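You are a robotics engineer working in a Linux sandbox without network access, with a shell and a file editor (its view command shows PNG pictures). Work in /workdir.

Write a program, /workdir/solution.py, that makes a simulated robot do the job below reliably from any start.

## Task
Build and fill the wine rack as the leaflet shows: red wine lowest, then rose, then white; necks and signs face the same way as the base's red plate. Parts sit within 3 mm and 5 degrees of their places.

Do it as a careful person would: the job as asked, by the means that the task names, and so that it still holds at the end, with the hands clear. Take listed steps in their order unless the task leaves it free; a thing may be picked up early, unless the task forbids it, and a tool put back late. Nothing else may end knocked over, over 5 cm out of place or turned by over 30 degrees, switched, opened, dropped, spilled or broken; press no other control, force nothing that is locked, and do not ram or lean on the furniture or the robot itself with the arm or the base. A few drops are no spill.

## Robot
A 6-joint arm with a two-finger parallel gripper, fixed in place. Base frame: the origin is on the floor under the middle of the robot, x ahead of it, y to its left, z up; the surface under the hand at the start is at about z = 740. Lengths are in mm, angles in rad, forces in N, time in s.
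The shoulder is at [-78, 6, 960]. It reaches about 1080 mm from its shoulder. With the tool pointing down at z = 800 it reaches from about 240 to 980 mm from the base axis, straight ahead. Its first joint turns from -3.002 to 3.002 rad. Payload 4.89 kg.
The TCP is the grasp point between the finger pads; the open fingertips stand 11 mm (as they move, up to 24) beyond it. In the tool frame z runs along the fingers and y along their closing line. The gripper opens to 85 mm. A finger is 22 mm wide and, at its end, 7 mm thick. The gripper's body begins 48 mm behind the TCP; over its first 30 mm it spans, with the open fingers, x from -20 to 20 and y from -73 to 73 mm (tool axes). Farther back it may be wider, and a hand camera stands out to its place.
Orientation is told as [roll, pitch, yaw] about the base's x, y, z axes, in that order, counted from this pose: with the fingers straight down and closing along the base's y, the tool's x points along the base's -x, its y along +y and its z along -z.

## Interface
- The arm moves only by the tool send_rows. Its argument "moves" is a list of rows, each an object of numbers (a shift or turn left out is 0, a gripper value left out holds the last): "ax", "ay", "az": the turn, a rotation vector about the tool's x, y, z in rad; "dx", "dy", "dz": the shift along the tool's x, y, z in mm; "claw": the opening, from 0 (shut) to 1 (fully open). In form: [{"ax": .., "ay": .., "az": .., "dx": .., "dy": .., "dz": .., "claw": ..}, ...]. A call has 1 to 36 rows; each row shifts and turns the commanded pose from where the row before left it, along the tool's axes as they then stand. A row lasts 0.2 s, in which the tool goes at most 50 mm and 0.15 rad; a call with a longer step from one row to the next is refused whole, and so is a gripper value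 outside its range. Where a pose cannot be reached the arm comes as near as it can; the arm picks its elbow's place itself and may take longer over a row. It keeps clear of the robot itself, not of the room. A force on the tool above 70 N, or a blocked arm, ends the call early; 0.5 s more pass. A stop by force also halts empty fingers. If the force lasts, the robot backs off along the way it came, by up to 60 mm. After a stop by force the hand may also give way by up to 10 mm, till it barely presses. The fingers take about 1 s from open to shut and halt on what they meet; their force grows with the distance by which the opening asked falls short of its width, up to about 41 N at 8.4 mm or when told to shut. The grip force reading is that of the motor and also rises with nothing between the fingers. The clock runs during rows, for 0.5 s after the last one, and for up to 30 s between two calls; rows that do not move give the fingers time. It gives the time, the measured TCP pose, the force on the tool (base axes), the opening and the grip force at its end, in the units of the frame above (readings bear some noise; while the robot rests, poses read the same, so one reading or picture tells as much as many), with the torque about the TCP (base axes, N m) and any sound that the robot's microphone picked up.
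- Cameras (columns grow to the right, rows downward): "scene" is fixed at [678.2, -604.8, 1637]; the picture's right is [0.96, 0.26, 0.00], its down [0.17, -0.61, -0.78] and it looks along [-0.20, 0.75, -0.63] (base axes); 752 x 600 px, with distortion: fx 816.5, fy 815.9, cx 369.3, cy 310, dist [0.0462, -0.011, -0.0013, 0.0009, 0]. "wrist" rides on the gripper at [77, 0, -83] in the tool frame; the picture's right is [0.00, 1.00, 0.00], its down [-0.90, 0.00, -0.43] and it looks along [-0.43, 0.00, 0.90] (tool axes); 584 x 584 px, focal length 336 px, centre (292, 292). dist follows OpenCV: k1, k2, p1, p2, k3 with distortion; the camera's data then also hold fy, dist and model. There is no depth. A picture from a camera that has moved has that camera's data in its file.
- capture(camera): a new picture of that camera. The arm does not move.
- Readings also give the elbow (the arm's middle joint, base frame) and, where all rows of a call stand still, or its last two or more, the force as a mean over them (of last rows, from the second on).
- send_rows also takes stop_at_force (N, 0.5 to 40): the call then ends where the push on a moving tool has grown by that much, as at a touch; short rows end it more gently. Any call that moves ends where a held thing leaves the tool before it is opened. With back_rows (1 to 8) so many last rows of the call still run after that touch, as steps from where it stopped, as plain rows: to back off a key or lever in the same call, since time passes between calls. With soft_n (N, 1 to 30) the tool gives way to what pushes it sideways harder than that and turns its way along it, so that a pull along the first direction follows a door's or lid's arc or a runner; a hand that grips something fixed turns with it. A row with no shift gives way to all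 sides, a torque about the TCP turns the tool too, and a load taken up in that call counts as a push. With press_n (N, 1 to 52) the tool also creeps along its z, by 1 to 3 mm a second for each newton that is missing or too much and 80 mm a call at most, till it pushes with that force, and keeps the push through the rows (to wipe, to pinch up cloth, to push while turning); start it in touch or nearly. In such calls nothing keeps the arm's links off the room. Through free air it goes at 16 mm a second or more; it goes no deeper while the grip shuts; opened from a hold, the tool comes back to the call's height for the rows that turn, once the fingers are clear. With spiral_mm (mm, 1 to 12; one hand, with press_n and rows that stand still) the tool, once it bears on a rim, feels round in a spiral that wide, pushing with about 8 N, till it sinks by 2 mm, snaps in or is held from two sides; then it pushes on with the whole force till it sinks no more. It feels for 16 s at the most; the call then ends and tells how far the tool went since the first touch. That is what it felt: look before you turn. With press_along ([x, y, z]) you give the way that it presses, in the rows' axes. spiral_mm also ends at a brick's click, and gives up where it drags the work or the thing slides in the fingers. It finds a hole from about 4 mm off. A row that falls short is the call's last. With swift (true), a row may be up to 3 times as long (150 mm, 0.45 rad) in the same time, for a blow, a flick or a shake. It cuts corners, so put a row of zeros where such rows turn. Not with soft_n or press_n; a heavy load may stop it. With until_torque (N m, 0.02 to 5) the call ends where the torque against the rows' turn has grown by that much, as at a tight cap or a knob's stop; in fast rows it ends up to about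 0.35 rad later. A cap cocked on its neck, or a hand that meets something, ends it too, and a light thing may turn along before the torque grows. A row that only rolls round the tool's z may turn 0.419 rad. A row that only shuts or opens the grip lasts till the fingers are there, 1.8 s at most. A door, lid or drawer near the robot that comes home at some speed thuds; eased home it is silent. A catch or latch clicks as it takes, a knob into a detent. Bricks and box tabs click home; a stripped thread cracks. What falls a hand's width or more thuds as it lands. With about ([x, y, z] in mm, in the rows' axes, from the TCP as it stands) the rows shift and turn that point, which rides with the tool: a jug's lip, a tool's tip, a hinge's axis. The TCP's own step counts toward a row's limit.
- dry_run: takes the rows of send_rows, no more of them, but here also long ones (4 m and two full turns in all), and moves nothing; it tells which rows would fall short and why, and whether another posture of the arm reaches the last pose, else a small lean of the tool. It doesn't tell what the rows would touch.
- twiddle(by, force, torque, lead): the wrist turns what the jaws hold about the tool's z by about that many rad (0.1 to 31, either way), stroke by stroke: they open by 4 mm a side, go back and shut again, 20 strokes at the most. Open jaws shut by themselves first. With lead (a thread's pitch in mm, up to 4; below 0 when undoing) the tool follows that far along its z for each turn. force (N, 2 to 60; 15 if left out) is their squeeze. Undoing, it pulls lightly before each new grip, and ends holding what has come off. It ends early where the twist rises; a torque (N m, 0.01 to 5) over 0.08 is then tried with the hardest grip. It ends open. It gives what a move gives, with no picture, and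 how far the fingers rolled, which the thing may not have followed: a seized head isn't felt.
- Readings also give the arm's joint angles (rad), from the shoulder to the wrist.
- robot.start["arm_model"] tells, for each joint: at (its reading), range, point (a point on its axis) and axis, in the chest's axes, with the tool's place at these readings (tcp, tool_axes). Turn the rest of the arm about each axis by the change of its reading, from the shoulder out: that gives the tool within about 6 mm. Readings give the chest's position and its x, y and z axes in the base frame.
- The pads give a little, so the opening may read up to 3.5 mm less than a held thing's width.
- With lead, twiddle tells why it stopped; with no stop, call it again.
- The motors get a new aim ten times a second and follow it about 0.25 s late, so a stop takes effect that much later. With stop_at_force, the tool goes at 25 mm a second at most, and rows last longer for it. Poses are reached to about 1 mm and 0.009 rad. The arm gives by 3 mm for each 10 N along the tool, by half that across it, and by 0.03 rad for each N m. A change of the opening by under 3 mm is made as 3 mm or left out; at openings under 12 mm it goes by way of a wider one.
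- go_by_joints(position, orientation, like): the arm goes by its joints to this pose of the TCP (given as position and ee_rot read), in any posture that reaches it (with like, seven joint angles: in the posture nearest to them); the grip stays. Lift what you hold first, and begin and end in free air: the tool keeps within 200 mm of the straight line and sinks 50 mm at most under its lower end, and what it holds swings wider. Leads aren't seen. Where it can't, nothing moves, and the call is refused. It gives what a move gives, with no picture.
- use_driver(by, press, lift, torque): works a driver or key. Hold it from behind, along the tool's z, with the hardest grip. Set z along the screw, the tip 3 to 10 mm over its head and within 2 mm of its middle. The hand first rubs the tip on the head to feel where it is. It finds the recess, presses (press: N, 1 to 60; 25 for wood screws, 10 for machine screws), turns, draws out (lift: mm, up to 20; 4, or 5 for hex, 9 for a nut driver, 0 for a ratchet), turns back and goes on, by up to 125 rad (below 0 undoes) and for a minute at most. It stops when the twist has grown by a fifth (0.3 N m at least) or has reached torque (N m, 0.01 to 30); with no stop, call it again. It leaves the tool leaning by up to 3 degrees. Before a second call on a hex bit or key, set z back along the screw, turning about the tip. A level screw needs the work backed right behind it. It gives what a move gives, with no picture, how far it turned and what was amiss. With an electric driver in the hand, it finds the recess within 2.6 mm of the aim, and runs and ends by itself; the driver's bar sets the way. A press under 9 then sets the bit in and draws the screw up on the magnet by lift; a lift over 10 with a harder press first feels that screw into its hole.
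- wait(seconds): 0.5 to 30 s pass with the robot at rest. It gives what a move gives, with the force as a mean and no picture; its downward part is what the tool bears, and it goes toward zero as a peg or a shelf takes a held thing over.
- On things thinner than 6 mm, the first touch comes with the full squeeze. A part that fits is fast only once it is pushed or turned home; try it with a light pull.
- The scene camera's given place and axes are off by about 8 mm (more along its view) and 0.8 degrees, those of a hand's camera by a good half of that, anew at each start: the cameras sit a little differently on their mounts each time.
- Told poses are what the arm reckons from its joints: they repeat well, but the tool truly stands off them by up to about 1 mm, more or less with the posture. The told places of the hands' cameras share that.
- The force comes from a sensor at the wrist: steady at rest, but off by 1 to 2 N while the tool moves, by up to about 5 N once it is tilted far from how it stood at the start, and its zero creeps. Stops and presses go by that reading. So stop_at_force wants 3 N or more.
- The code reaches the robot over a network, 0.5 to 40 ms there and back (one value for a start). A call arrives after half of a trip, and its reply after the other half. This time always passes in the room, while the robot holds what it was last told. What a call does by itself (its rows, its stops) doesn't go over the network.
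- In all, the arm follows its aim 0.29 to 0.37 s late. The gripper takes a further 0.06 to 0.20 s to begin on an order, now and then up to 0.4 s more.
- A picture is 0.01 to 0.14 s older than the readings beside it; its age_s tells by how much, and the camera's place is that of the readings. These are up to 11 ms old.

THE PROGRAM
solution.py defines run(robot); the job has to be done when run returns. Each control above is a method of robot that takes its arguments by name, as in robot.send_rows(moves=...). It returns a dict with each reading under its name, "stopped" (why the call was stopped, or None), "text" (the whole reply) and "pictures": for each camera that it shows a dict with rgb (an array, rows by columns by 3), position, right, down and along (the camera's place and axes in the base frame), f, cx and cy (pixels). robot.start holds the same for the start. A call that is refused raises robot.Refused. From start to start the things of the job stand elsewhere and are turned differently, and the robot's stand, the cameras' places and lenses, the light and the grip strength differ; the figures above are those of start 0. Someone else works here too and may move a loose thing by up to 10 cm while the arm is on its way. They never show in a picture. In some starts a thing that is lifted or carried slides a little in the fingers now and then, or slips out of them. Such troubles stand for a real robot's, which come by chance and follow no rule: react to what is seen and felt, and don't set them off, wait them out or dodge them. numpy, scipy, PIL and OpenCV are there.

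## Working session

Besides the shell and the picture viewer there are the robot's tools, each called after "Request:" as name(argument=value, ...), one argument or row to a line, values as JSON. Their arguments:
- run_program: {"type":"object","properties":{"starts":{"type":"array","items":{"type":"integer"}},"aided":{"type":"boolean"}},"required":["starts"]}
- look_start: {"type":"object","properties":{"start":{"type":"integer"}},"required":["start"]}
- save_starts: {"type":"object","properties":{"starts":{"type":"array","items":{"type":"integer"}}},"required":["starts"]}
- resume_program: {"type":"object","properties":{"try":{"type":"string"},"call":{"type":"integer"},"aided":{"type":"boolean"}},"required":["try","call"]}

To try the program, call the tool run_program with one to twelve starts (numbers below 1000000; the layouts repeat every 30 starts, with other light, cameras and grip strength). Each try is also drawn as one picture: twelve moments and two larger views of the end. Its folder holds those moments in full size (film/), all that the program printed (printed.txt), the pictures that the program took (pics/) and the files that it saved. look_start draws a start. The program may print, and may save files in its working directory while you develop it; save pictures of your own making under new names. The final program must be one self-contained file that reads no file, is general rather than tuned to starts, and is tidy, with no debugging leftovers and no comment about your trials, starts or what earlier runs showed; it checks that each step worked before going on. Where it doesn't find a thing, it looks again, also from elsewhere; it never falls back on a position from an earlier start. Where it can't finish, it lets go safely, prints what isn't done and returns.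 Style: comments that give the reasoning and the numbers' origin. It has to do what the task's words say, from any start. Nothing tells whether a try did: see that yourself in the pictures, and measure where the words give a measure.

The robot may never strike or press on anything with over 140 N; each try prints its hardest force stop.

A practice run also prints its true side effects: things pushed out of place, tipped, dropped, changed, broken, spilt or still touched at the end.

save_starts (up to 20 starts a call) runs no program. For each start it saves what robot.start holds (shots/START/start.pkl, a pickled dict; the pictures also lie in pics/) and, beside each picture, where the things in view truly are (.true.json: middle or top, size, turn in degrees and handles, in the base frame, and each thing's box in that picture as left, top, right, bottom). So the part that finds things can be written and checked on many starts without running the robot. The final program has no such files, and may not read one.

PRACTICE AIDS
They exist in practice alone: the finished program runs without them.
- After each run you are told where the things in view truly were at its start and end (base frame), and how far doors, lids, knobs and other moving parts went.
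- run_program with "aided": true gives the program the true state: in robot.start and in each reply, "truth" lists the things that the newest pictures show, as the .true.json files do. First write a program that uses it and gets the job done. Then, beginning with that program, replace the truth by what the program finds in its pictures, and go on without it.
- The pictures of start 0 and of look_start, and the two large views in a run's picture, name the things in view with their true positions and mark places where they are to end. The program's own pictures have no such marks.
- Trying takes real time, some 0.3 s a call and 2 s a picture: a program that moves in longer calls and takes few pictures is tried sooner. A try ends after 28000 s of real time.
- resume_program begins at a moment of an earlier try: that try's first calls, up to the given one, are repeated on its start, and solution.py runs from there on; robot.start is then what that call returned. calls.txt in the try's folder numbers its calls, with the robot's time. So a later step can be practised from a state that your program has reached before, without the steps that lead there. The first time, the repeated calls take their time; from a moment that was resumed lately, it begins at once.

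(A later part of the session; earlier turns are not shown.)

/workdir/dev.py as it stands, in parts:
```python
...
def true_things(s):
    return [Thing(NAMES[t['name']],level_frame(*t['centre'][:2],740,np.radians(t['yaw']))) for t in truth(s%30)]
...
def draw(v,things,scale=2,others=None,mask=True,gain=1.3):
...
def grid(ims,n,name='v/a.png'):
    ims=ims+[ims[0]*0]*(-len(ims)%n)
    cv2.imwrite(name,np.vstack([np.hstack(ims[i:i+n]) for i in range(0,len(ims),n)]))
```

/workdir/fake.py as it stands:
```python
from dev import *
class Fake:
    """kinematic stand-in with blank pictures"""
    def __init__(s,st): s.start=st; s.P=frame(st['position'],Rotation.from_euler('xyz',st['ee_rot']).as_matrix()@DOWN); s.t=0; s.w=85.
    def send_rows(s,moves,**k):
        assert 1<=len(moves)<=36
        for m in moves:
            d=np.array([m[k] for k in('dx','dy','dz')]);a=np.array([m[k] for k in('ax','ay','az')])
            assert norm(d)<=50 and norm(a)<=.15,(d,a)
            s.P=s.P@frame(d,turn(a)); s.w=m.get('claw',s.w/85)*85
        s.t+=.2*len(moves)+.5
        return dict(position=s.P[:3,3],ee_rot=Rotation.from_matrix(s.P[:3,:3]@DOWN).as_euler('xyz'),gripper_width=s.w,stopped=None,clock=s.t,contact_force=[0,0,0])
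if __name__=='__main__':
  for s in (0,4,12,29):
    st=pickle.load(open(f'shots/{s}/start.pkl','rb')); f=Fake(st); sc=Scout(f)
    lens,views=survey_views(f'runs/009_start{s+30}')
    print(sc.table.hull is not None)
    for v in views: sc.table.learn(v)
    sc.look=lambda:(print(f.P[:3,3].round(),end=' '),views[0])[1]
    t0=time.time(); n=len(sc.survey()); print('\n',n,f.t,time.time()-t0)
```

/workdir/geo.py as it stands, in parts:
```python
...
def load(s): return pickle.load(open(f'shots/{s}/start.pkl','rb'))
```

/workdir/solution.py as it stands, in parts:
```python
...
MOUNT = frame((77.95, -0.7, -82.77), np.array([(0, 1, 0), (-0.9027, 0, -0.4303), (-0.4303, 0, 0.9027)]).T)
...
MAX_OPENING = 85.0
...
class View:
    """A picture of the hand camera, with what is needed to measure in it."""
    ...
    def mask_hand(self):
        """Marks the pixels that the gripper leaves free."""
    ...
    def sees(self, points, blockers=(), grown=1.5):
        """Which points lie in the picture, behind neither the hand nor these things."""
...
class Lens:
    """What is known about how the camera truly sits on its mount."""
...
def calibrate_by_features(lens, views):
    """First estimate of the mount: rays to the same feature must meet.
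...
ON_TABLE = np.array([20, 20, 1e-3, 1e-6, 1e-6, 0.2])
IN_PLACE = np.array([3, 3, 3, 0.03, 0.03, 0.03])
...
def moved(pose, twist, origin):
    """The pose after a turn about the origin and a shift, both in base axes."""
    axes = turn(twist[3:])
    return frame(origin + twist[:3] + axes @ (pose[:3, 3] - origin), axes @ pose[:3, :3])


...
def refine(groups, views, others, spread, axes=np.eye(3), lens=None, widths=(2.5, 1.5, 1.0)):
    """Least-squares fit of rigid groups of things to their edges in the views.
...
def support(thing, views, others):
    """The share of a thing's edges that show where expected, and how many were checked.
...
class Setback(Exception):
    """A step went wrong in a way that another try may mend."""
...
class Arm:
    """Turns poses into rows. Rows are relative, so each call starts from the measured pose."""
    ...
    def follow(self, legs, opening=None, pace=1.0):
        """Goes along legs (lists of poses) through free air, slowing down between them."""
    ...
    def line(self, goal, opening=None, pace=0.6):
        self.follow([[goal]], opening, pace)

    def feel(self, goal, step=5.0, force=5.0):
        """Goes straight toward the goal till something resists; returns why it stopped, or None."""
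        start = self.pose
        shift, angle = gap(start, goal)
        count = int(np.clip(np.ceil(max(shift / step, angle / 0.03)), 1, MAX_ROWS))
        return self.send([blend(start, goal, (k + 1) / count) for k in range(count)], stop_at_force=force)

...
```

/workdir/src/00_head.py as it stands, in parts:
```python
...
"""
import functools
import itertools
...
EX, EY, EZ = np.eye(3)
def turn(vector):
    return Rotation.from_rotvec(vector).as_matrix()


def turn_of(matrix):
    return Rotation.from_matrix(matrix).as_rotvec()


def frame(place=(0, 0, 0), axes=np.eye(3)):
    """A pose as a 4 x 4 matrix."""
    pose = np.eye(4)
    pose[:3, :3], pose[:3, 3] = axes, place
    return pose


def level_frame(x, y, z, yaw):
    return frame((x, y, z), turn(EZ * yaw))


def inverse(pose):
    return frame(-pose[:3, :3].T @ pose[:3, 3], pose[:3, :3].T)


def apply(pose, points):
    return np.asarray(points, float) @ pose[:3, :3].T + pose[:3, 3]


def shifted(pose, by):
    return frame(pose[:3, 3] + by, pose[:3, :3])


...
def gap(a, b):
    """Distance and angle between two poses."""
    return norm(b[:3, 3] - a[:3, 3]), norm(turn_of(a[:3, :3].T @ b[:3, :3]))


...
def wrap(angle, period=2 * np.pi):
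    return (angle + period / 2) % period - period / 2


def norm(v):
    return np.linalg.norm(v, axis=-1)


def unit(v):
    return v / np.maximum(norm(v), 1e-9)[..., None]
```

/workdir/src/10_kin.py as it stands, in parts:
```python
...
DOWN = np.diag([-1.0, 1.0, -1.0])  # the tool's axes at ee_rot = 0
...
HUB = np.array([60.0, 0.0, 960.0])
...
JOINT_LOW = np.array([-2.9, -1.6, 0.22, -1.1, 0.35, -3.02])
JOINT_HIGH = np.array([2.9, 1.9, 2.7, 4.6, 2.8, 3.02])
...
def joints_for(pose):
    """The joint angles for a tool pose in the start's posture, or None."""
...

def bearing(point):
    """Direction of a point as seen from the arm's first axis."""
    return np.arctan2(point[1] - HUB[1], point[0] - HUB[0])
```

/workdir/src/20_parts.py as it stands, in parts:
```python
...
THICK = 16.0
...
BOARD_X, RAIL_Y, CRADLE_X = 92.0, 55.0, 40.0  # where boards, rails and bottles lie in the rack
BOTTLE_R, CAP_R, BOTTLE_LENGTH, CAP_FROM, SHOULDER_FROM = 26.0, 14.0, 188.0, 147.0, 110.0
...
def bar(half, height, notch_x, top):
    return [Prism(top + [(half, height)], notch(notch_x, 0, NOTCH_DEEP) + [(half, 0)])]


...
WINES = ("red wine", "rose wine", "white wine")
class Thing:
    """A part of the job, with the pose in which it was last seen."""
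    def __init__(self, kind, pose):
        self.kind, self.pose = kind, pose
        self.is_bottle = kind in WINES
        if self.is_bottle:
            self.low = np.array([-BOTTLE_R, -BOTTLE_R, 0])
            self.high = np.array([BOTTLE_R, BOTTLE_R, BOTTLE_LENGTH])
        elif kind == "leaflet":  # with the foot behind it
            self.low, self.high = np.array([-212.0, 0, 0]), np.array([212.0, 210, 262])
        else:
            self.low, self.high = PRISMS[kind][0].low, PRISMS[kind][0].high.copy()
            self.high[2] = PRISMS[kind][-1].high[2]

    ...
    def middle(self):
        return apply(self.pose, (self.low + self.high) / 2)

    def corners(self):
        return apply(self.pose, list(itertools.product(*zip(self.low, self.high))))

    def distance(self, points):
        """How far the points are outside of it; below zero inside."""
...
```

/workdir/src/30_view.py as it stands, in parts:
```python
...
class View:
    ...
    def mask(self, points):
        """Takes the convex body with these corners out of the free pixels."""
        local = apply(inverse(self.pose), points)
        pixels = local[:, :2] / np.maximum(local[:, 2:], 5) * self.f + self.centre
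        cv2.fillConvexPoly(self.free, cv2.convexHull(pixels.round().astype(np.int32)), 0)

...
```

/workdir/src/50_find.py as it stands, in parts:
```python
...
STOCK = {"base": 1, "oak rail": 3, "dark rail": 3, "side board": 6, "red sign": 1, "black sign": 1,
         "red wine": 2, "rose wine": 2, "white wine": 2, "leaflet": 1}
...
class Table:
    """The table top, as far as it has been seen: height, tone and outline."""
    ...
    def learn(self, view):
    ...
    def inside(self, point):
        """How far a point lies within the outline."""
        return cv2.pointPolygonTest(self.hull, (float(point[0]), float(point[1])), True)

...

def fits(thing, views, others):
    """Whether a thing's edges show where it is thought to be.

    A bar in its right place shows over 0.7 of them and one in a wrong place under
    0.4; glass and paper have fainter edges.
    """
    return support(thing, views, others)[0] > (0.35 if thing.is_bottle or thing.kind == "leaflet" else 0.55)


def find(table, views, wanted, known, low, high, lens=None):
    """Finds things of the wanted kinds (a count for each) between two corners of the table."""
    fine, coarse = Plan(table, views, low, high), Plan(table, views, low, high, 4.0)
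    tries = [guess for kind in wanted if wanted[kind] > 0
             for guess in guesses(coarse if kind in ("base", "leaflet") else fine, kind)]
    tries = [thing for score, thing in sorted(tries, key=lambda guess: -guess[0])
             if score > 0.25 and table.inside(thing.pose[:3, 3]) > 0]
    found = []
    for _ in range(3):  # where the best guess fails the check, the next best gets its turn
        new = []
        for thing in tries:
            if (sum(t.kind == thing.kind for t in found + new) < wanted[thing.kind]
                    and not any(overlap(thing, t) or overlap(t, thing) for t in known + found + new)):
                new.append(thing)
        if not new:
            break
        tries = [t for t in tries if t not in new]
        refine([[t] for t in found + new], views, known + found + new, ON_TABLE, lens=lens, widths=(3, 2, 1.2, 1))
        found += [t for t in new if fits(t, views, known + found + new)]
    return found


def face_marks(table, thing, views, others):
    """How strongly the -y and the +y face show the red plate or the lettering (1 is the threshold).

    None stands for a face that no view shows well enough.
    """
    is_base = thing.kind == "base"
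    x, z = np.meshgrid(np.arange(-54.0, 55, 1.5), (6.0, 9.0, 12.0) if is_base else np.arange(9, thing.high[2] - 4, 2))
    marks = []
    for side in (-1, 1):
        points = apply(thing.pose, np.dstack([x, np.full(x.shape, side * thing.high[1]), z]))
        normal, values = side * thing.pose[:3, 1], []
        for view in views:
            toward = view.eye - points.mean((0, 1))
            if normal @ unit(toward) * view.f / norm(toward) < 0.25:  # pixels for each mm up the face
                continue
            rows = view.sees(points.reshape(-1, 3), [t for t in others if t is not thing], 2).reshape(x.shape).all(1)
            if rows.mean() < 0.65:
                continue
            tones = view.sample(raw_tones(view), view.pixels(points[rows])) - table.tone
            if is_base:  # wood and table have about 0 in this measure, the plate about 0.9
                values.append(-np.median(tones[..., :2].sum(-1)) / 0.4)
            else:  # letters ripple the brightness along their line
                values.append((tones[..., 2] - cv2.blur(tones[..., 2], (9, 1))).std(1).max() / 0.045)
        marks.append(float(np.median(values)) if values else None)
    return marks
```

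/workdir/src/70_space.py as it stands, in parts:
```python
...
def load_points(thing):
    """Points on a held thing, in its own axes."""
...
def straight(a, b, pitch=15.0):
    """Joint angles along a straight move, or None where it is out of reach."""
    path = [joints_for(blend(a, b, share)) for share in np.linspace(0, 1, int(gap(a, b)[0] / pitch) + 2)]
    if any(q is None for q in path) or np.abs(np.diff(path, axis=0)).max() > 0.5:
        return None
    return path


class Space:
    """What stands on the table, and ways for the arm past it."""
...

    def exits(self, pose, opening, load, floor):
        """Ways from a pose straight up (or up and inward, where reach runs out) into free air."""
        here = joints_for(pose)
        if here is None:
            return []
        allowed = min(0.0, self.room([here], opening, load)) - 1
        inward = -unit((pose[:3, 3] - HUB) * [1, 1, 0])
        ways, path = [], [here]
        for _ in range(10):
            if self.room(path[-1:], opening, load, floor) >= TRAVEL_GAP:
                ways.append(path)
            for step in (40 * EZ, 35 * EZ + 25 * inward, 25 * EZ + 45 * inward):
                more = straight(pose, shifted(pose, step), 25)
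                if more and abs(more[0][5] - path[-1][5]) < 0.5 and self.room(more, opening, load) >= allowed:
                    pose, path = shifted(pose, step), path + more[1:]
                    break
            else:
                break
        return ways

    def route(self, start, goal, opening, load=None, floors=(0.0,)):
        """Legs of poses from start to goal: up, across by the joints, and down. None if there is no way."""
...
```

```bash
cd /workdir && sed -i 's|.std(1).max() / 0.045)|.std(1).max() / 0.075)|' src/50_find.py && cat > src/80_look.py <<'E'
# ---------------------------------------------------------------- looking round

TABLE_Z = 740.0  # as the task gives it
UNSEEN = 290.0  # before the survey, the hand keeps above the leaflet's height
# The survey's rings round the arm's first axis: radius, the hand's turn and its outward lean.
# The turns differ so that the camera's mount can be fitted; the lean shows the far side.
RINGS = [(440, 1.4, 0.0), (590, -0.9, 0.0), (790, 2.5, 0.0), (720, 0.0, 0.25)]
SIGHT = unit(np.array([-0.17, 0, 1.0]))  # through the middle of the picture's free part, in tool axes
SPINS = np.radians(np.arange(0, 360, 30))
FACED = ("base", "red sign", "black sign")  # these have a front, which is their -y
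HALF_TURN = frame(axes=turn(EZ * np.pi))


def camera_pose(eye, axes):
    return frame(eye - axes @ MOUNT[:3, 3], axes)


def effort(a, b):
    """Roughly how many rows it takes from one set of joint angles to another."""
    return norm((a - b) * [14, 14, 10, 7, 7, 7])


class Scout:
    """Keeps the model of the table true to what the camera sees."""

    def __init__(self, robot):
        self.arm, self.lens, self.table = Arm(robot), Lens(), Table(TABLE_Z)
        self.space = Space(self.table)
        self.things = self.space.things
        self.built = {}  # each part in the rack, with its place in the base's axes
        self.load = None  # the held part, with its pose in the tool frame
        self.table.learn(View(robot.start["pictures"]["wrist"], self.arm.opening, self.lens))

    @property
    def base(self):
        return next((t for t in self.things if t.kind == "base"), None)

    @property
    def rack(self):
        return [self.base, *self.built]

    def missing(self):
        have = [t.kind for t in self.things] + ([self.load[0].kind] if self.load else [])
        return {kind: count - have.count(kind) for kind, count in STOCK.items() if count > have.count(kind)}

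    def look(self):
        view = self.arm.look(self.lens)
        if self.load:
            self.load[0].pose = view.tool @ self.load[1]
        return view

    def travel(self, goal, opening=None, floors=(BOTTLE_LENGTH, 0.0)):
        """Goes to a pose, if there is a way: over the bottles' height if it can, in case one was moved."""
        legs = self.space.route(self.arm.pose, goal, opening or self.arm.opening, self.load, floors)
        if legs:
            self.arm.follow(legs, opening, 0.8 if self.load else 1.0)
        return bool(legs)

    def snapshot(self, pose, floors=(BOTTLE_LENGTH, 0.0)):
        """A picture of the table from a pose, in a list that is empty if there is no way there."""
        if not self.travel(pose, None if self.load else MAX_OPENING, floors):
            return []
        view = self.look()
        if self.load:
            view.mask(self.load[0].corners())
        self.table.learn(view)
        return [view]

    def survey(self, phase):
        """Pictures of the whole table from 510 mm above it and 210 mm apart, the nearest first."""
        todo, views = [], []
        for radius, spin, lean in RINGS:
            for angle in np.arange(-2.8 + phase * 210 / radius, 2.8, 210 / radius):
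                eye = np.array([HUB[0] + radius * np.cos(angle), radius * np.sin(angle), TABLE_Z + 510])
                pose = camera_pose(eye, turn(EZ * (angle + spin)) @ turn(-EY * lean) @ DOWN)
                todo += [(eye, pose, joints_for(pose))] if joints_for(pose) is not None else []
        while True:
            here = joints_for(self.arm.pose)
            todo.sort(key=lambda item: effort(item[2], here))
            for k, (eye, pose, _) in enumerate(todo):
                new = self.snapshot(pose, (UNSEEN,)) if self.table.inside(eye) > -40 else []
                if new:
                    views += new
                    del todo[k]
                    break
            else:
                return views

    def view_of(self, target, offset):
        """A picture of a point from about this offset; nearer to the arm's foot where reach runs out."""
        here = joints_for(self.arm.pose)
        for back in range(0, 400, 50):
            eye = target + offset - back * unit((target + offset - HUB) * [1, 1, 0])
            sight, options = unit(target - eye), []
            for spin in SPINS:
                axes = turn(EZ * spin) @ DOWN
                tilt = unit(np.cross(axes @ SIGHT, sight)) * np.arccos(np.clip(axes @ SIGHT @ sight, -1, 1))
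                pose = camera_pose(eye, turn(tilt) @ axes)
                q = joints_for(pose)
                if q is not None and strain(q) == 0:
                    options.append((effort(q, here), pose))
            for _, pose in sorted(options, key=lambda option: option[0])[:4]:
                views = self.snapshot(pose)
                if views:
                    return views
        return []

    def register(self, views, low, high, lens=None):
        """Forgets the loose things that the views show to be gone, and finds those that are missing."""
        for thing in [t for t in self.things if t not in self.built and not (self.built and t is self.base)]:
            near = np.all((thing.middle[:2] > low + 60) & (thing.middle[:2] < high - 60))
            if near and thing.kind != "leaflet" and support(thing, views, self.things)[1] > 60:
                if not self.locate([thing], views):
                    self.things.remove(thing)
        found = find(self.table, views, self.missing(), self.things, low, high, lens)
        self.things += found
        for thing in found:
            thing.faced = thing.kind not in FACED or self.face(thing, views)

    def take_stock(self):
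        """Surveys the table; once more, from other places, if something is missing."""
        for phase in (0.0, 0.5):
            views = self.survey(phase)
            fresh = self.lens.doubt > 3 and len(views) > 2
            if fresh:
                calibrate_by_features(self.lens, views)
                self.lens.doubt = 3.0
                for view in views:
                    view.mask_hand()
            self.register(views, self.table.hull.min(0), self.table.hull.max(0), self.lens if fresh else None)
            if not self.missing():
                return

    def search(self, place):
        """Looks round a place where something has changed, and then everywhere if need be."""
        centre, views = np.r_[place[:2], self.table.z + 30], []
        for angle in bearing(centre) + np.arange(5) * 0.4 * np.pi:
            views += self.view_of(centre, np.array([120 * np.cos(angle), 120 * np.sin(angle), 430]))
        self.register(views, centre[:2] - 280, centre[:2] + 280)
        if self.missing():
            self.take_stock()

    def locate(self, group, views, spread=ON_TABLE):
        """Fits a rigid group anew; leaves it as it was, and says so, if it isn't there."""
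        before = [t.pose for t in group]
        refine([group], views, self.things, spread, widths=(4, 2.5, 1.5, 1))
        shares = np.array([support(t, views, self.things) for t in group])
        share = shares[:, 0] @ shares[:, 1] / max(shares[:, 1].sum(), 1)
        print("   locate", group[0].kind, len(group), round(share, 2), shares[:, 1].sum(), np.round(gap(before[0], group[0].pose), 3))  #DEV
        if share > needed_support(group[-1]):
            return True
        for thing, pose in zip(group, before):
            thing.pose = pose
        return False

    def face(self, thing, views, last_resort=False):
        """Turns the model so that its front has the red plate or the lettering, if the views show which."""
        front, back = face_marks(self.table, thing, views, self.things)
        print("   marks", thing.kind, front, back)  #DEV
        if last_resort and (front is None) != (back is None):  # a blank face tells where the other is
            front, back = (2 - back, back) if front is None else (front, 2 - front)
        if max(front or 0, back or 0) < 1:
            return False
        if (back or 0) > (front or 0):
            thing.pose = thing.pose @ HALF_TURN
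        return True

    def ensure_faced(self, thing):
        """Looks at a thing's long sides, the nearer first, till its front is known."""
        views = []
        toward = thing.pose[:3, 1] * np.sign(thing.pose[:3, 1] @ (HUB - thing.middle))
        for out, up in ((170, 240), (-170, 240), (110, 260), (-110, 260)):
            if not thing.faced:
                views += self.view_of(thing.middle + np.sign(out) * thing.high[1] * toward, out * toward + up * EZ)
                if not self.locate([thing], views):
                    raise Setback(f"the {thing.kind} is not where it was", thing.middle)
                thing.faced = self.face(thing, views)
        thing.faced = thing.faced or self.face(thing, views, last_resort=True)
        if not thing.faced:
            raise Setback(f"the front of the {thing.kind} does not show", thing.middle)


E
cat > src/90_job.py <<'E'
# ---------------------------------------------------------------- grasps

BACK = 85.0  # the empty hand comes in from this far along its fingers
HOVER = 34.0  # a part is measured this high over its place; the deepest joint overlaps by 20 mm
Grasp = collections.namedtuple("Grasp", "cost pose opening width")  # the tool's pose in the part's axes


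def bar_grasps(thing):
    """Across the thickness, from above. The camera sees about 95 mm along a held bar."""
    if "sign" in thing.kind:  # a sign has no notch on top, so its end must show
        places = [(30, 0), (45, 1), (60, 2.5)]
    elif thing.kind == "side board":
        places = [(0, 0), (25, 1), (-15, 1)]
    else:  # a rail is full height only between its cradles and beside its notches
        places = [(0, 0), (71, 3)]
    for (x, extra), lean, (rise, opening, tight) in itertools.product(
            places, np.radians([0, 15, -15, 30, -30, 45, -45]), [(2, 29, 0), (9, 23, 2)]):
        axes = turn(EY * lean) @ DOWN  # the lean is about the pads' middle, 12 mm beyond the TCP
        pose = frame(np.array([-x, 0, thing.high[2] + rise - 12]) - 12 * axes[:, 2], axes)
        for side in (np.eye(4), HALF_TURN) if "sign" in thing.kind else (np.eye(4),):
            yield Grasp(extra + tight + 4 * abs(lean), side @ pose, opening, THICK)


def bottle_grasps():
    """Across the body near the centre of weight. At under 60 degrees to the axis the palm would touch."""
    for (z, extra), angle, side, (opening, tight) in itertools.product(
            [(84, 0), (96, 0.7)], (62, 72, 82, 90), (0, 1), [(76, 0)]):
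        axes = turn(-EY * np.radians(angle)) @ DOWN @ turn(EZ * np.pi * side)
        if side == 0 or angle > 80:  # else the cap would fill the camera's picture
            yield Grasp(extra + tight + 0.5 * side, frame(z * EZ - 2 * axes[:, 2], axes), opening, 2 * BOTTLE_R)


def alike(thing):
    """The turns about its own z that leave a part as it was."""
    if thing.is_bottle:
        return [frame(axes=turn(EZ * angle)) for angle in np.radians(np.arange(0, 360, 12))]
    return [np.eye(4)] if "sign" in thing.kind else [np.eye(4), HALF_TURN]


def backed(tool, by):
    return shifted(tool, -by * tool[:3, 2])


def release_opening(thing):
    return 2 * BOTTLE_R + 10 if thing.is_bottle else THICK + 12


class Builder(Scout):
    """Takes parts from the table and sets them in their places."""

    def awkward(self, path, room):
        """The cost of a move: little room and joints near their ends count against it."""
        return np.inf if room < 0 else max(0, 10 - room) / 3 + max(map(strain, path))

    def cost_to_pick(self, part, tool, grasp):
        if tool[2, 2] > 0.02:  # not from below
            return np.inf
        come, lift = straight(backed(tool, BACK), tool, 20), straight(tool, shifted(tool, HOVER * EZ), 20)
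        if not (come and lift):
            return np.inf
        return self.awkward(come + lift, self.space.room(come + lift, grasp.opening, skip=[part]))

    def cost_to_put(self, part, goal, grip):
        tool = goal @ inverse(grip)
        if tool[2, 2] > 0.02:
            return np.inf
        come, leave = straight(shifted(tool, HOVER * EZ), tool, 20), straight(tool, backed(tool, 45), 20)
        if not (come and leave):
            return np.inf
        room = self.space.room(come + leave, release_opening(part), skip=[part])
        if room > 0:  # the part itself is meant to touch the rack
            room = min(room, self.space.load_room(part, goal, self.rack))
        across = abs(tool[2, 1])  # a level grip carries the weight on both pads alike
        return self.awkward(come + leave, room) + 4 * across

    def choose(self, parts, goals):
        """The cheapest way (cost, part, grasp) to take one of the parts to one of the goals."""
        best, turns = (np.inf, None, None), alike(parts[0])
        for grasp in sorted(bottle_grasps() if parts[0].is_bottle else bar_grasps(parts[0]), key=lambda g: g.cost):
            if grasp.cost >= best[0]:
                break
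            put = min(self.cost_to_put(parts[0], goal @ spin, inverse(grasp.pose)) for goal in goals for spin in turns)
            for part, spin in itertools.product(parts, turns):
                if grasp.cost + put < best[0]:
                    cost = grasp.cost + put + self.cost_to_pick(part, part.pose @ spin @ grasp.pose, grasp)
                    if cost < best[0]:
                        best = (cost, part, grasp._replace(pose=spin @ grasp.pose))
        return best

    def pick(self, part, grasp):
        if part.is_bottle:  # the side view from the grasp's way tells too little of its distance
            views = self.view_of(apply(part.pose, [0, 0, BOTTLE_LENGTH]), 170 * EZ + 70 * unit((HUB - part.middle) * [1, 1, 0]))
            if not self.locate([part], views):
                raise Setback(f"the {part.kind} is not where it was", part.middle)
        else:
            views = []
        if not self.travel(backed(part.pose @ grasp.pose, BACK), grasp.opening):
            raise Setback(f"no way to the {part.kind}", part.middle)
        if not self.locate([part], views + [self.look()]):
            raise Setback(f"the {part.kind} is not where it was", part.middle)
        tool = part.pose @ grasp.pose
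        self.arm.line(backed(tool, BACK - 25))
        if self.arm.feel(tool):
            self.arm.line(backed(tool, BACK))
            raise Setback(f"the fingers met something by the {part.kind}", part.middle)
        self.arm.grip(0)
        print("   gripped", self.arm.opening, self.arm.reading["grasp_force"], self.arm.force)  #DEV
        if not -4.5 < self.arm.opening - grasp.width < 2:  # the pads give by up to 3.5 mm
            self.arm.grip(grasp.opening)
            self.arm.line(backed(tool, BACK))
            raise Setback(f"the grip on the {part.kind} failed", part.middle)
        grip = inverse(self.arm.pose) @ part.pose
        grip[1, 3] -= apply(grip, (part.low + part.high) / 2 * [0, 0, 1])[1] * 0
        self.things.remove(part)
        self.load = (part, inverse(grasp.pose) if False else grip)
        self.arm.line(shifted(self.arm.pose, HOVER * EZ), pace=0.3)

    def measure_grip(self, view):
        """Fits the held part in the picture: it may have slid along the pads or turned between them."""
        part = self.load[0]
        expected = part.pose
        spread = np.array([3, 0.4, 2, 0.004, 0.04, 0.004])
        axes = view.tool[:3, :3]
        refine([[part]], [view], [], spread, axes, widths=(4, 2.5, 1.5, 1))
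        share, count = support(part, [view], [])
        print("   in hand", round(share, 2), count, np.round(axes.T @ (part.middle - apply(expected, (part.low + part.high) / 2)), 2), np.round(axes.T @ turn_of(part.pose[:3, :3] @ expected[:3, :3].T), 3))  #DEV
        self.load = (part, inverse(view.tool) @ part.pose)

    def put(self, places):
        """Sets the held part down in one of these places of the rack; returns that place."""
        part = self.load[0]
        options = [(self.cost_to_put(part, self.base.pose @ place @ spin, self.load[1]), place @ spin, place)
                   for place in places for spin in alike(part)]
        cost, goal, place = min(options, key=lambda option: option[0])

        def tool(height):
            return shifted(self.base.pose @ goal @ inverse(self.load[1]), height * EZ)

        if cost == np.inf or not self.travel(tool(HOVER)):
            raise Setback(f"no way to the place of the {part.kind}")
        for _ in range(4):
            view = self.look()
            self.measure_grip(view)
            self.things.append(part)
            found = self.locate(self.rack, [view])
            self.things.remove(part)
            print("   off", np.round(tool(HOVER)[:3, 3] - self.arm.pose[:3, 3], 2), round(gap(tool(HOVER), self.arm.pose)[1], 4), found)  #DEV
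            self.arm.line(tool(24))
            stopped = self.arm.feel(tool(-2), 2.5, 12)
            miss = apply(inverse(self.base.pose @ goal), apply(self.arm.pose @ self.load[1], (part.low + part.high) / 2)) - (part.low + part.high) / 2
            high = self.arm.pose[2, 3] - tool(0)[2, 3]
            print("   down", stopped, np.round(miss, 2), round(high, 2), self.arm.force, self.arm.reading["ft_torque"])  #DEV
            if high < 2:
                break
            self.arm.line(tool(HOVER), pace=0.3)
        else:
            raise Setback(f"the {part.kind} does not go home")
        self.arm.grip(release_opening(part))
        self.load = None
        part.pose = self.base.pose @ goal
        self.things.append(part)
        self.built[part] = goal
        self.arm.line(backed(self.arm.pose, 45), pace=0.4)
        return place

    def check(self, part):
        views = self.view_of(part.middle, 230 * EZ)
        self.locate(self.rack, views)
        nominal = part.pose
        found = self.locate([part], views, IN_PLACE)
        print("   sits", found, np.round(self.base.pose[:3, :3].T @ (part.middle - apply(nominal, (part.low + part.high) / 2)), 2), np.round(self.base.pose[:3, :3].T @ turn_of(part.pose[:3, :3] @ nominal[:3, :3].T), 3))  #DEV
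        part.pose = nominal

    def install(self, kind, places):
        for _ in range(5):
            try:
                self.ensure_faced(self.base)
                parts = [t for t in self.things if t.kind == kind and t not in self.built]
                for part in parts:
                    self.ensure_faced(part)
                cost, part, grasp = self.choose(parts, [self.base.pose @ place for place in places])
                print(kind, round(self.arm.reading["clock"]), "cost", round(cost, 2), grasp and round(grasp.cost, 2))  #DEV
                if part is None:
                    raise RuntimeError("no grasp")
                self.pick(part, grasp)
                place = self.put(places)
                self.check(part)
                return place
            except Setback as setback:
                print(setback.args[0])
                if self.load:
                    raise
                if len(setback.args) > 1:
                    self.search(setback.args[1])
        raise RuntimeError("gave up")


# ---------------------------------------------------------------- the leaflet

LEVEL_PITCH, RAIL_Z, BOARD_Z, BOTTLE_Z = 78.0, 24.0, 48.0, 72.0  # from the notches' and cradles' depths
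BOTTLE_FOOT_Y = 102.0  # measured in the leaflet's drawing from above


def leaflet_steps():
    """The kinds of part in their order, each with its places in the base's axes (front is -y)."""
    for level, wine in enumerate(WINES):
        z = level * LEVEL_PITCH
        yield "oak rail", [level_frame(0, RAIL_Y, z + RAIL_Z, 0)]
        yield "dark rail", [level_frame(0, -RAIL_Y, z + RAIL_Z, 0)]
        yield wine, [frame((x, BOTTLE_FOOT_Y, z + BOTTLE_Z), turn(EX * np.pi / 2)) for x in (-CRADLE_X, CRADLE_X)]
        yield "side board", [level_frame(x, 0, z + BOARD_Z, np.pi / 2) for x in (-BOARD_X, BOARD_X)]
    yield "black sign", [level_frame(0, RAIL_Y, 3 * LEVEL_PITCH + RAIL_Z, 0)]
    yield "red sign", [level_frame(0, -RAIL_Y, 3 * LEVEL_PITCH + RAIL_Z, 0)]


def run(robot):
    builder = Builder(robot)
    builder.take_stock()
    for kind, places in leaflet_steps():
        while places:
            done = builder.install(kind, places)
            places = [place for place in places if place is not done]
E
python - <<'E'
s=open('/workdir/src/00_head.py').read()
s=s.replace("import functools","import collections\nimport functools")
open('/workdir/src/00_head.py','w').write(s)
s=open('/workdir/src/10_kin.py').read()
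s=s.replace('''def bearing(''','''def strain(q):
    """A cost for joints near the ends of their ranges, where a small correction may be out of reach."""
    return np.maximum(1 - np.minimum(q - JOINT_LOW, JOINT_HIGH - q) / 0.22, 0).sum() * 3


def bearing(''')
open('/workdir/src/10_kin.py','w').write(s)
s=open('/workdir/src/20_parts.py').read()
s=s.replace('''        self.is_bottle = kind in WINES
''','''        self.is_bottle = kind in WINES
        self.faced = True  # whether the model's front is known to be the thing's
''')
open('/workdir/src/20_parts.py','w').write(s)
s=open('/workdir/src/50_find.py').read()
a=s.index('def fits('); b=s.index('def find(')
s=s[:a]+'''def needed_support(thing):
    """A bar shows over 0.7 of its edges in the right place, under 0.4 in a wrong one; glass and paper fewer."""
    return 0.35 if thing.is_bottle or thing.kind == "leaflet" else 0.55


'''+s[b:]
s=s.replace("if fits(t, views, known + found + new)]","if support(t, views, known + found + new)[0] > needed_support(t)]")
open('/workdir/src/50_find.py','w').write(s)
s=open('/workdir/src/70_space.py').read()
s=s.replace('''    def exits(''','''    def load_room(self, part, pose, skip):
        """The least distance from a part in this pose to the other things."""
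        points = apply(pose, load_points(part))
        return min([40.0] + [t.distance(points).min() for t in self.things if t is not part and t not in skip])

    def exits(''')
open('/workdir/src/70_space.py','w').write(s)
E
cat > wrap.py <<'E'


# ---- DEV wrapper
import pickle as _pk, time as _tm, traceback as _tb
np.set_printoptions(precision=3, suppress=True, linewidth=200, legacy="1.25")
_run, _print, _B = run, print, Builder
_log, _cur = open("log.txt", "w"), {}
def print(*a, **k):
    _print(*a, file=_log); _log.flush()
    if not str(a[0]).startswith(" ") and "cost" not in a: _print(*a)
class Builder(_B):
    def __init__(self, robot):
        super().__init__(robot); _cur["b"] = self
def _state():
    b = _cur.get("b")
    if b is None: return None
    return dict(things=[(t.kind, t.pose.copy(), b.built.get(t), t.faced) for t in b.things], load=b.load and (b.load[0].kind, b.load[1].copy()),
                lens=(b.lens.offset.copy(), b.lens.doubt), hull=b.table.hull, tone=b.table.tone)
class _R:
    def __init__(self, r): self.r, self.start, self.Refused, self.n, self.f = r, r.start, r.Refused, 0, open("rec.pkl", "wb"); self.last = r.start
    def __getattr__(self, name):
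        def call(**k):
            st = _state(); out = getattr(self.r, name)(**k); self.n += 1
            rec = dict(n=self.n, name=name, state=st)
            if name == "capture":
                p = dict(out["pictures"][k["camera"]]); p["rgb"] = cv2.imencode(".png", np.ascontiguousarray(p["rgb"]))[1]
                rec.update(picture=p, opening=self.last["gripper_width"]); _print("  #", self.n, file=_log)
            else:
                self.last = out; rec.update(args=k, reading={a: b for a, b in out.items() if a != "pictures"})
                if out["stopped"]: _print("  #", self.n, "stopped:", out["stopped"], file=_log)
            _pk.dump(rec, self.f); self.f.flush()
            return out
        return call
def run(robot):
    t0 = _tm.time()
    try: _run(_R(robot))
    except Exception: print("CRASH " + _tb.format_exc()[-700:])
    print("real s", round(_tm.time() - t0), "cpu", round(_tm.process_time()))
E
cat >> dev.py <<'E'
def records(d):
    f=open(d+'/rec.pkl','rb'); out={}
    while True:
        try: r=pickle.load(f)
        except EOFError: return out
        out[r['n']]=r
def restore(r):
    """things, load thing, view for a capture record"""
    st=r['state']; lens=Lens(); lens.offset,lens.doubt=st['lens']
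    p=dict(r['picture']); p['rgb']=cv2.imdecode(p['rgb'],1); v=View(p,r['opening'],lens)
    things=[Thing(k,P) for k,P,b,f in st['things']]
    held=st['load'] and Thing(st['load'][0],v.tool@st['load'][1])
    return things,held,v
def show(d,ns,n=3,scale=1,**k):
    R=records(d); ims=[]
    for i in ns:
        things,held,v=restore(R[i]); im=draw(v,things+([held] if held else []),scale,**k); cv2.putText(im,str(i),(5,25),0,.8,(255,255,255),2); ims.append(im)
    grid(ims,n)
E
cat > mk.sh <<'E'
cd /workdir; cat src/*.py wrap.py $1 > solution.py; python -m pyflakes solution.py 2>/dev/null; python -c "import ast;ast.parse(open('solution.py').read())"
E
cat > t10.py <<'E'
from fake import *
def setup(s):
    st=pickle.load(open(f'shots/{s%30}/start.pkl','rb')); b=Builder(Fake(st))
    T,hull,off=pickle.load(open(f'lay/{s}.pkl','rb')); b.things+=[Thing(k,p) for k,p in T]; b.table.hull=hull
    tb=[t for t in true_things(s) if t.kind=='base'][0]; b.base.pose=tb.pose
    return b
if __name__=='__main__':
  for s in map(int,sys.argv[1:]):
    b=setup(s); t0=time.time(); out=[]
    for kind,places in leaflet_steps():
        while places:
            parts=[t for t in b.things if t.kind==kind and t not in b.built]
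            if not parts: places=[]; continue
            cost,part,g=b.choose(parts,[b.base.pose@p for p in places]); tag=''
            if part is None: part=parts[0]; goal=place=places[0]
            else:
                if not b.travel(backed(part.pose@g.pose,BACK),g.opening): tag+='!way1'
                b.things.remove(part); b.load=(part,inverse(g.pose))
                c,goal,place=min([(b.cost_to_put(part,b.base.pose@p@sp,b.load[1]),p@sp,p) for p in places for sp in alike(part)],key=lambda o:o[0])
                if not b.space.route(shifted(part.pose@g.pose,HOVER*EZ),shifted(b.base.pose@goal@g.pose,HOVER*EZ),g.width,b.load,(188,0)): tag+='!way2'
                b.load=None; b.things.append(part); b.arm.robot.P=backed(b.base.pose@goal@g.pose,45); b.arm.reading=b.arm.robot.send_rows([dict.fromkeys(('dx','dy','dz','ax','ay','az'),0.)])
            part.pose=b.base.pose@goal; b.built[part]=goal; places=[p for p in places if p is not place]
            out.append(f'{kind[:1]}{kind.split()[1][0]}{cost:.1f}{tag}')
    print(s,round(norm(b.base.middle[:2]-HUB[:2])),' '.join(out),round(time.time()-t0))
E
python t10.py 30 31 64 72 89 59 46 49
```

```text
30 597 or2.8 dr0.9 rw0.4 rwinf sb0.5 sb0.5 or0.0 dr1.8 rw1.1 rw3.0 sb1.9 sb2.3 or1.8 dr0.0 ww0.4 ww1.3 sb1.8 sb0.5 bs0.0 rs1.6 15
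31 524 or2.8 dr0.5 rw0.4 rw3.4 sb0.5 sb1.1 or0.0 dr0.7 rw0.4 rw1.3 sb1.0 sb0.5 orinf dr1.8 ww0.4 ww2.0!way1 sb1.9 sb0.5 bs0.0 rs0.0 13
64 695 or3.1 dr0.5 rw5.2 rwinf sb0.5 sb0.5 or0.0 dr0.9 rw2.9 rw8.1 sb0.5 sb1.0 or0.0 drinf ww3.7 wwinf sb1.6 sb0.5 bsinf rsinf 17
72 725 or2.8 dr0.5 rwinf rwinf sb0.5 sb1.0 or4.1 dr0.0 rw4.7 rwinf sb2.0 sb3.1 or0.0 dr0.0 ww4.7 wwinf sb3.1 sb0.5 bsinf rs0.0 16
89 884 or2.8 dr0.5 rw0.4 rwinf sb0.5 sbinf or1.0 dr2.3 rw0.4 rwinf sb0.5 sbinf or3.0 dr1.0 ww0.4 wwinf sb0.5 sbinf bs1.0 rs1.6 7
59 884 or2.8 dr0.5 rw0.4 rwinf sb0.5 sbinf or1.0 dr2.3 rw0.4 rwinf sb0.5 sbinf or3.0 dr1.0 ww0.4 wwinf sb0.5 sbinf bs1.0 rs1.6 7
46 652 or2.8 dr0.5 rw0.4 rw4.0 sb0.5 sb0.5 or2.5 dr1.7 rw0.4 rw4.3 sb0.5 sb1.2 or0.0 dr0.0 ww0.4 ww1.3 sb3.5 sb0.5 bsinf rsinf 14
49 571 or2.8 dr0.5 rw3.0 rwinf sb0.5 sb0.5 or0.0 dr0.0 rw2.1 rwinf sb0.9 sb0.5 or2.4 dr0.0 ww2.1 ww10.3!way1!way2 sb0.9 sb0.5 bs0.0 rs1.6 17
```

```bash
cd /workdir; python - <<'E'
s=open('/workdir/t10.py').read()
s=s.replace("            if part is None: part=parts[0]","            if part is None: why(b,parts,[b.base.pose@p for p in places]); part=parts[0]")
s=s.replace("if __name__","""def why(b,parts,goals):
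    G=list(bottle_grasps() if parts[0].is_bottle else bar_grasps(parts[0])); T=alike(parts[0])
    def put(): return [min(b.cost_to_put(parts[0],g@sp,inverse(x.pose)) for g in goals for sp in T) for x in G]
    def pick(): return [min(b.cost_to_pick(p,p.pose@sp@x.pose,x) for p in parts for sp in T) for x in G]
    a,c=np.isfinite(put()),np.isfinite(pick()); keep=b.things[:]
    b.things[:]=[b.base]; a0,c0=np.isfinite(put()),np.isfinite(pick())
    b.things[:]=[t for t in keep if t is b.base or t in b.built]; a1=np.isfinite(put()); b.things[:]=keep
    f=lambda m:''.join('.#'[int(x)] for x in m) if len(m)<20 else m.sum()
    print('   ',parts[0].kind,'r',[round(norm(p.middle[:2]-HUB[:2])) for p in parts],'put',f(a),'rack only',f(a1),'free',f(a0),'pick',f(c),'free',f(c0))
if __name__""")
open('/workdir/t10.py','w').write(s)
E
python t10.py 30 31 64 72 89 46 49
```

```text
    red wine r [613] put ############ rack only ############ free ############ pick ............ free ##.#.#####.#
30 597 or2.8 dr0.9 rw0.4 rwinf sb0.5 sb0.5 or0.0 dr1.8 rw1.1 rw3.0 sb1.9 sb2.3 or1.8 dr0.0 ww0.4 ww1.3 sb1.8 sb0.5 bs0.0 rs1.6 19
    oak rail r [549] put 28 rack only 28 free 28 pick 0 free 25
31 524 or2.8 dr0.5 rw0.4 rw3.4 sb0.5 sb1.1 or0.0 dr0.7 rw0.4 rw1.3 sb1.0 sb0.5 orinf dr1.8 ww0.4 ww2.0!way1 sb1.9 sb0.5 bs0.0 rs0.0 14
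    red wine r [806] put ...###...### rack only ...###...### free ...###...### pick ............ free ##....##....
    dark rail r [958] put 28 rack only 28 free 28 pick 0 free 8
    white wine r [884] put ..####..#### rack only ..####..#### free ############ pick ##....##.... free ##....##....
    black sign r [1008] put 84 rack only 84 free 84 pick 0 free 0
    red sign r [897] put 84 rack only 84 free 84 pick 0 free 43
64 695 or3.1 dr0.5 rw5.2 rwinf sb0.5 sb0.5 or0.0 dr0.9 rw2.9 rw8.1 sb0.5 sb1.0 or0.0 drinf ww3.7 wwinf sb1.6 sb0.5 bsinf rsinf 27
    red wine r [804, 899] put ..####..#### rack only ..####..#### free ..####..#### pick #.....#..... free ##....##....
    red wine r [899] put ..####..#### rack only ..####..#### free ..####..#### pick ............ free ##....##....
    rose wine r [924] put ..####..#### rack only ..####..#### free ############ pick #.....#..... free ##....##....
    white wine r [992] put ..####..#### rack only ..####..#### free ############ pick #.....#..... free ##....##....
    black sign r [977] put 74 rack only 74 free 74 pick 0 free 21
72 725 or2.8 dr0.5 rwinf rwinf sb0.5 sb1.0 or4.1 dr0.0 rw4.7 rwinf sb2.0 sb3.1 or0.0 dr0.0 ww4.7 wwinf sb3.1 sb0.5 bsinf rs0.0 32
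    red wine r [795] put ............ rack only ............ free ############ pick #.....#..... free ##....##....
    side board r [518, 531, 570, 499, 680] put 0 rack only 0 free 0 pick 42 free 42
    rose wine r [936] put ............ rack only ............ free ############ pick #.....#..... free ##....##....
    side board r [531, 499, 680] put 0 rack only 0 free 0 pick 42 free 42
    white wine r [899] put ............ rack only ............ free ############ pick #.....#..... free ##....##....
    side board r [680] put 0 rack only 0 free 0 pick 42 free 42
89 884 or2.8 dr0.5 rw0.4 rwinf sb0.5 sbinf or1.0 dr2.3 rw0.4 rwinf sb0.5 sbinf or3.0 dr1.0 ww0.4 wwinf sb0.5 sbinf bs1.0 rs1.6 24
    black sign r [938] put 39 rack only 39 free 39 pick 0 free 18
    red sign r [876] put 68 rack only 68 free 68 pick 0 free 45
46 652 or2.8 dr0.5 rw0.4 rw4.0 sb0.5 sb0.5 or2.5 dr1.7 rw0.4 rw4.3 sb0.5 sb1.2 or0.0 dr0.0 ww0.4 ww1.3 sb3.5 sb0.5 bsinf rsinf 16
    red wine r [911] put ...###...### rack only ...###...### free ..####..#### pick ............ free ##....##....
    rose wine r [654] put ..####..#### rack only ..####..#### free ######.##### pick #.....#..... free ##.#.#####.#
49 571 or2.8 dr0.5 rw3.0 rwinf sb0.5 sb0.5 or0.0 dr0.0 rw2.1 rwinf sb0.9 sb0.5 or2.4 dr0.0 ww2.1 ww10.3!way1!way2 sb0.9 sb0.5 bs0.0 rs1.6 23
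```

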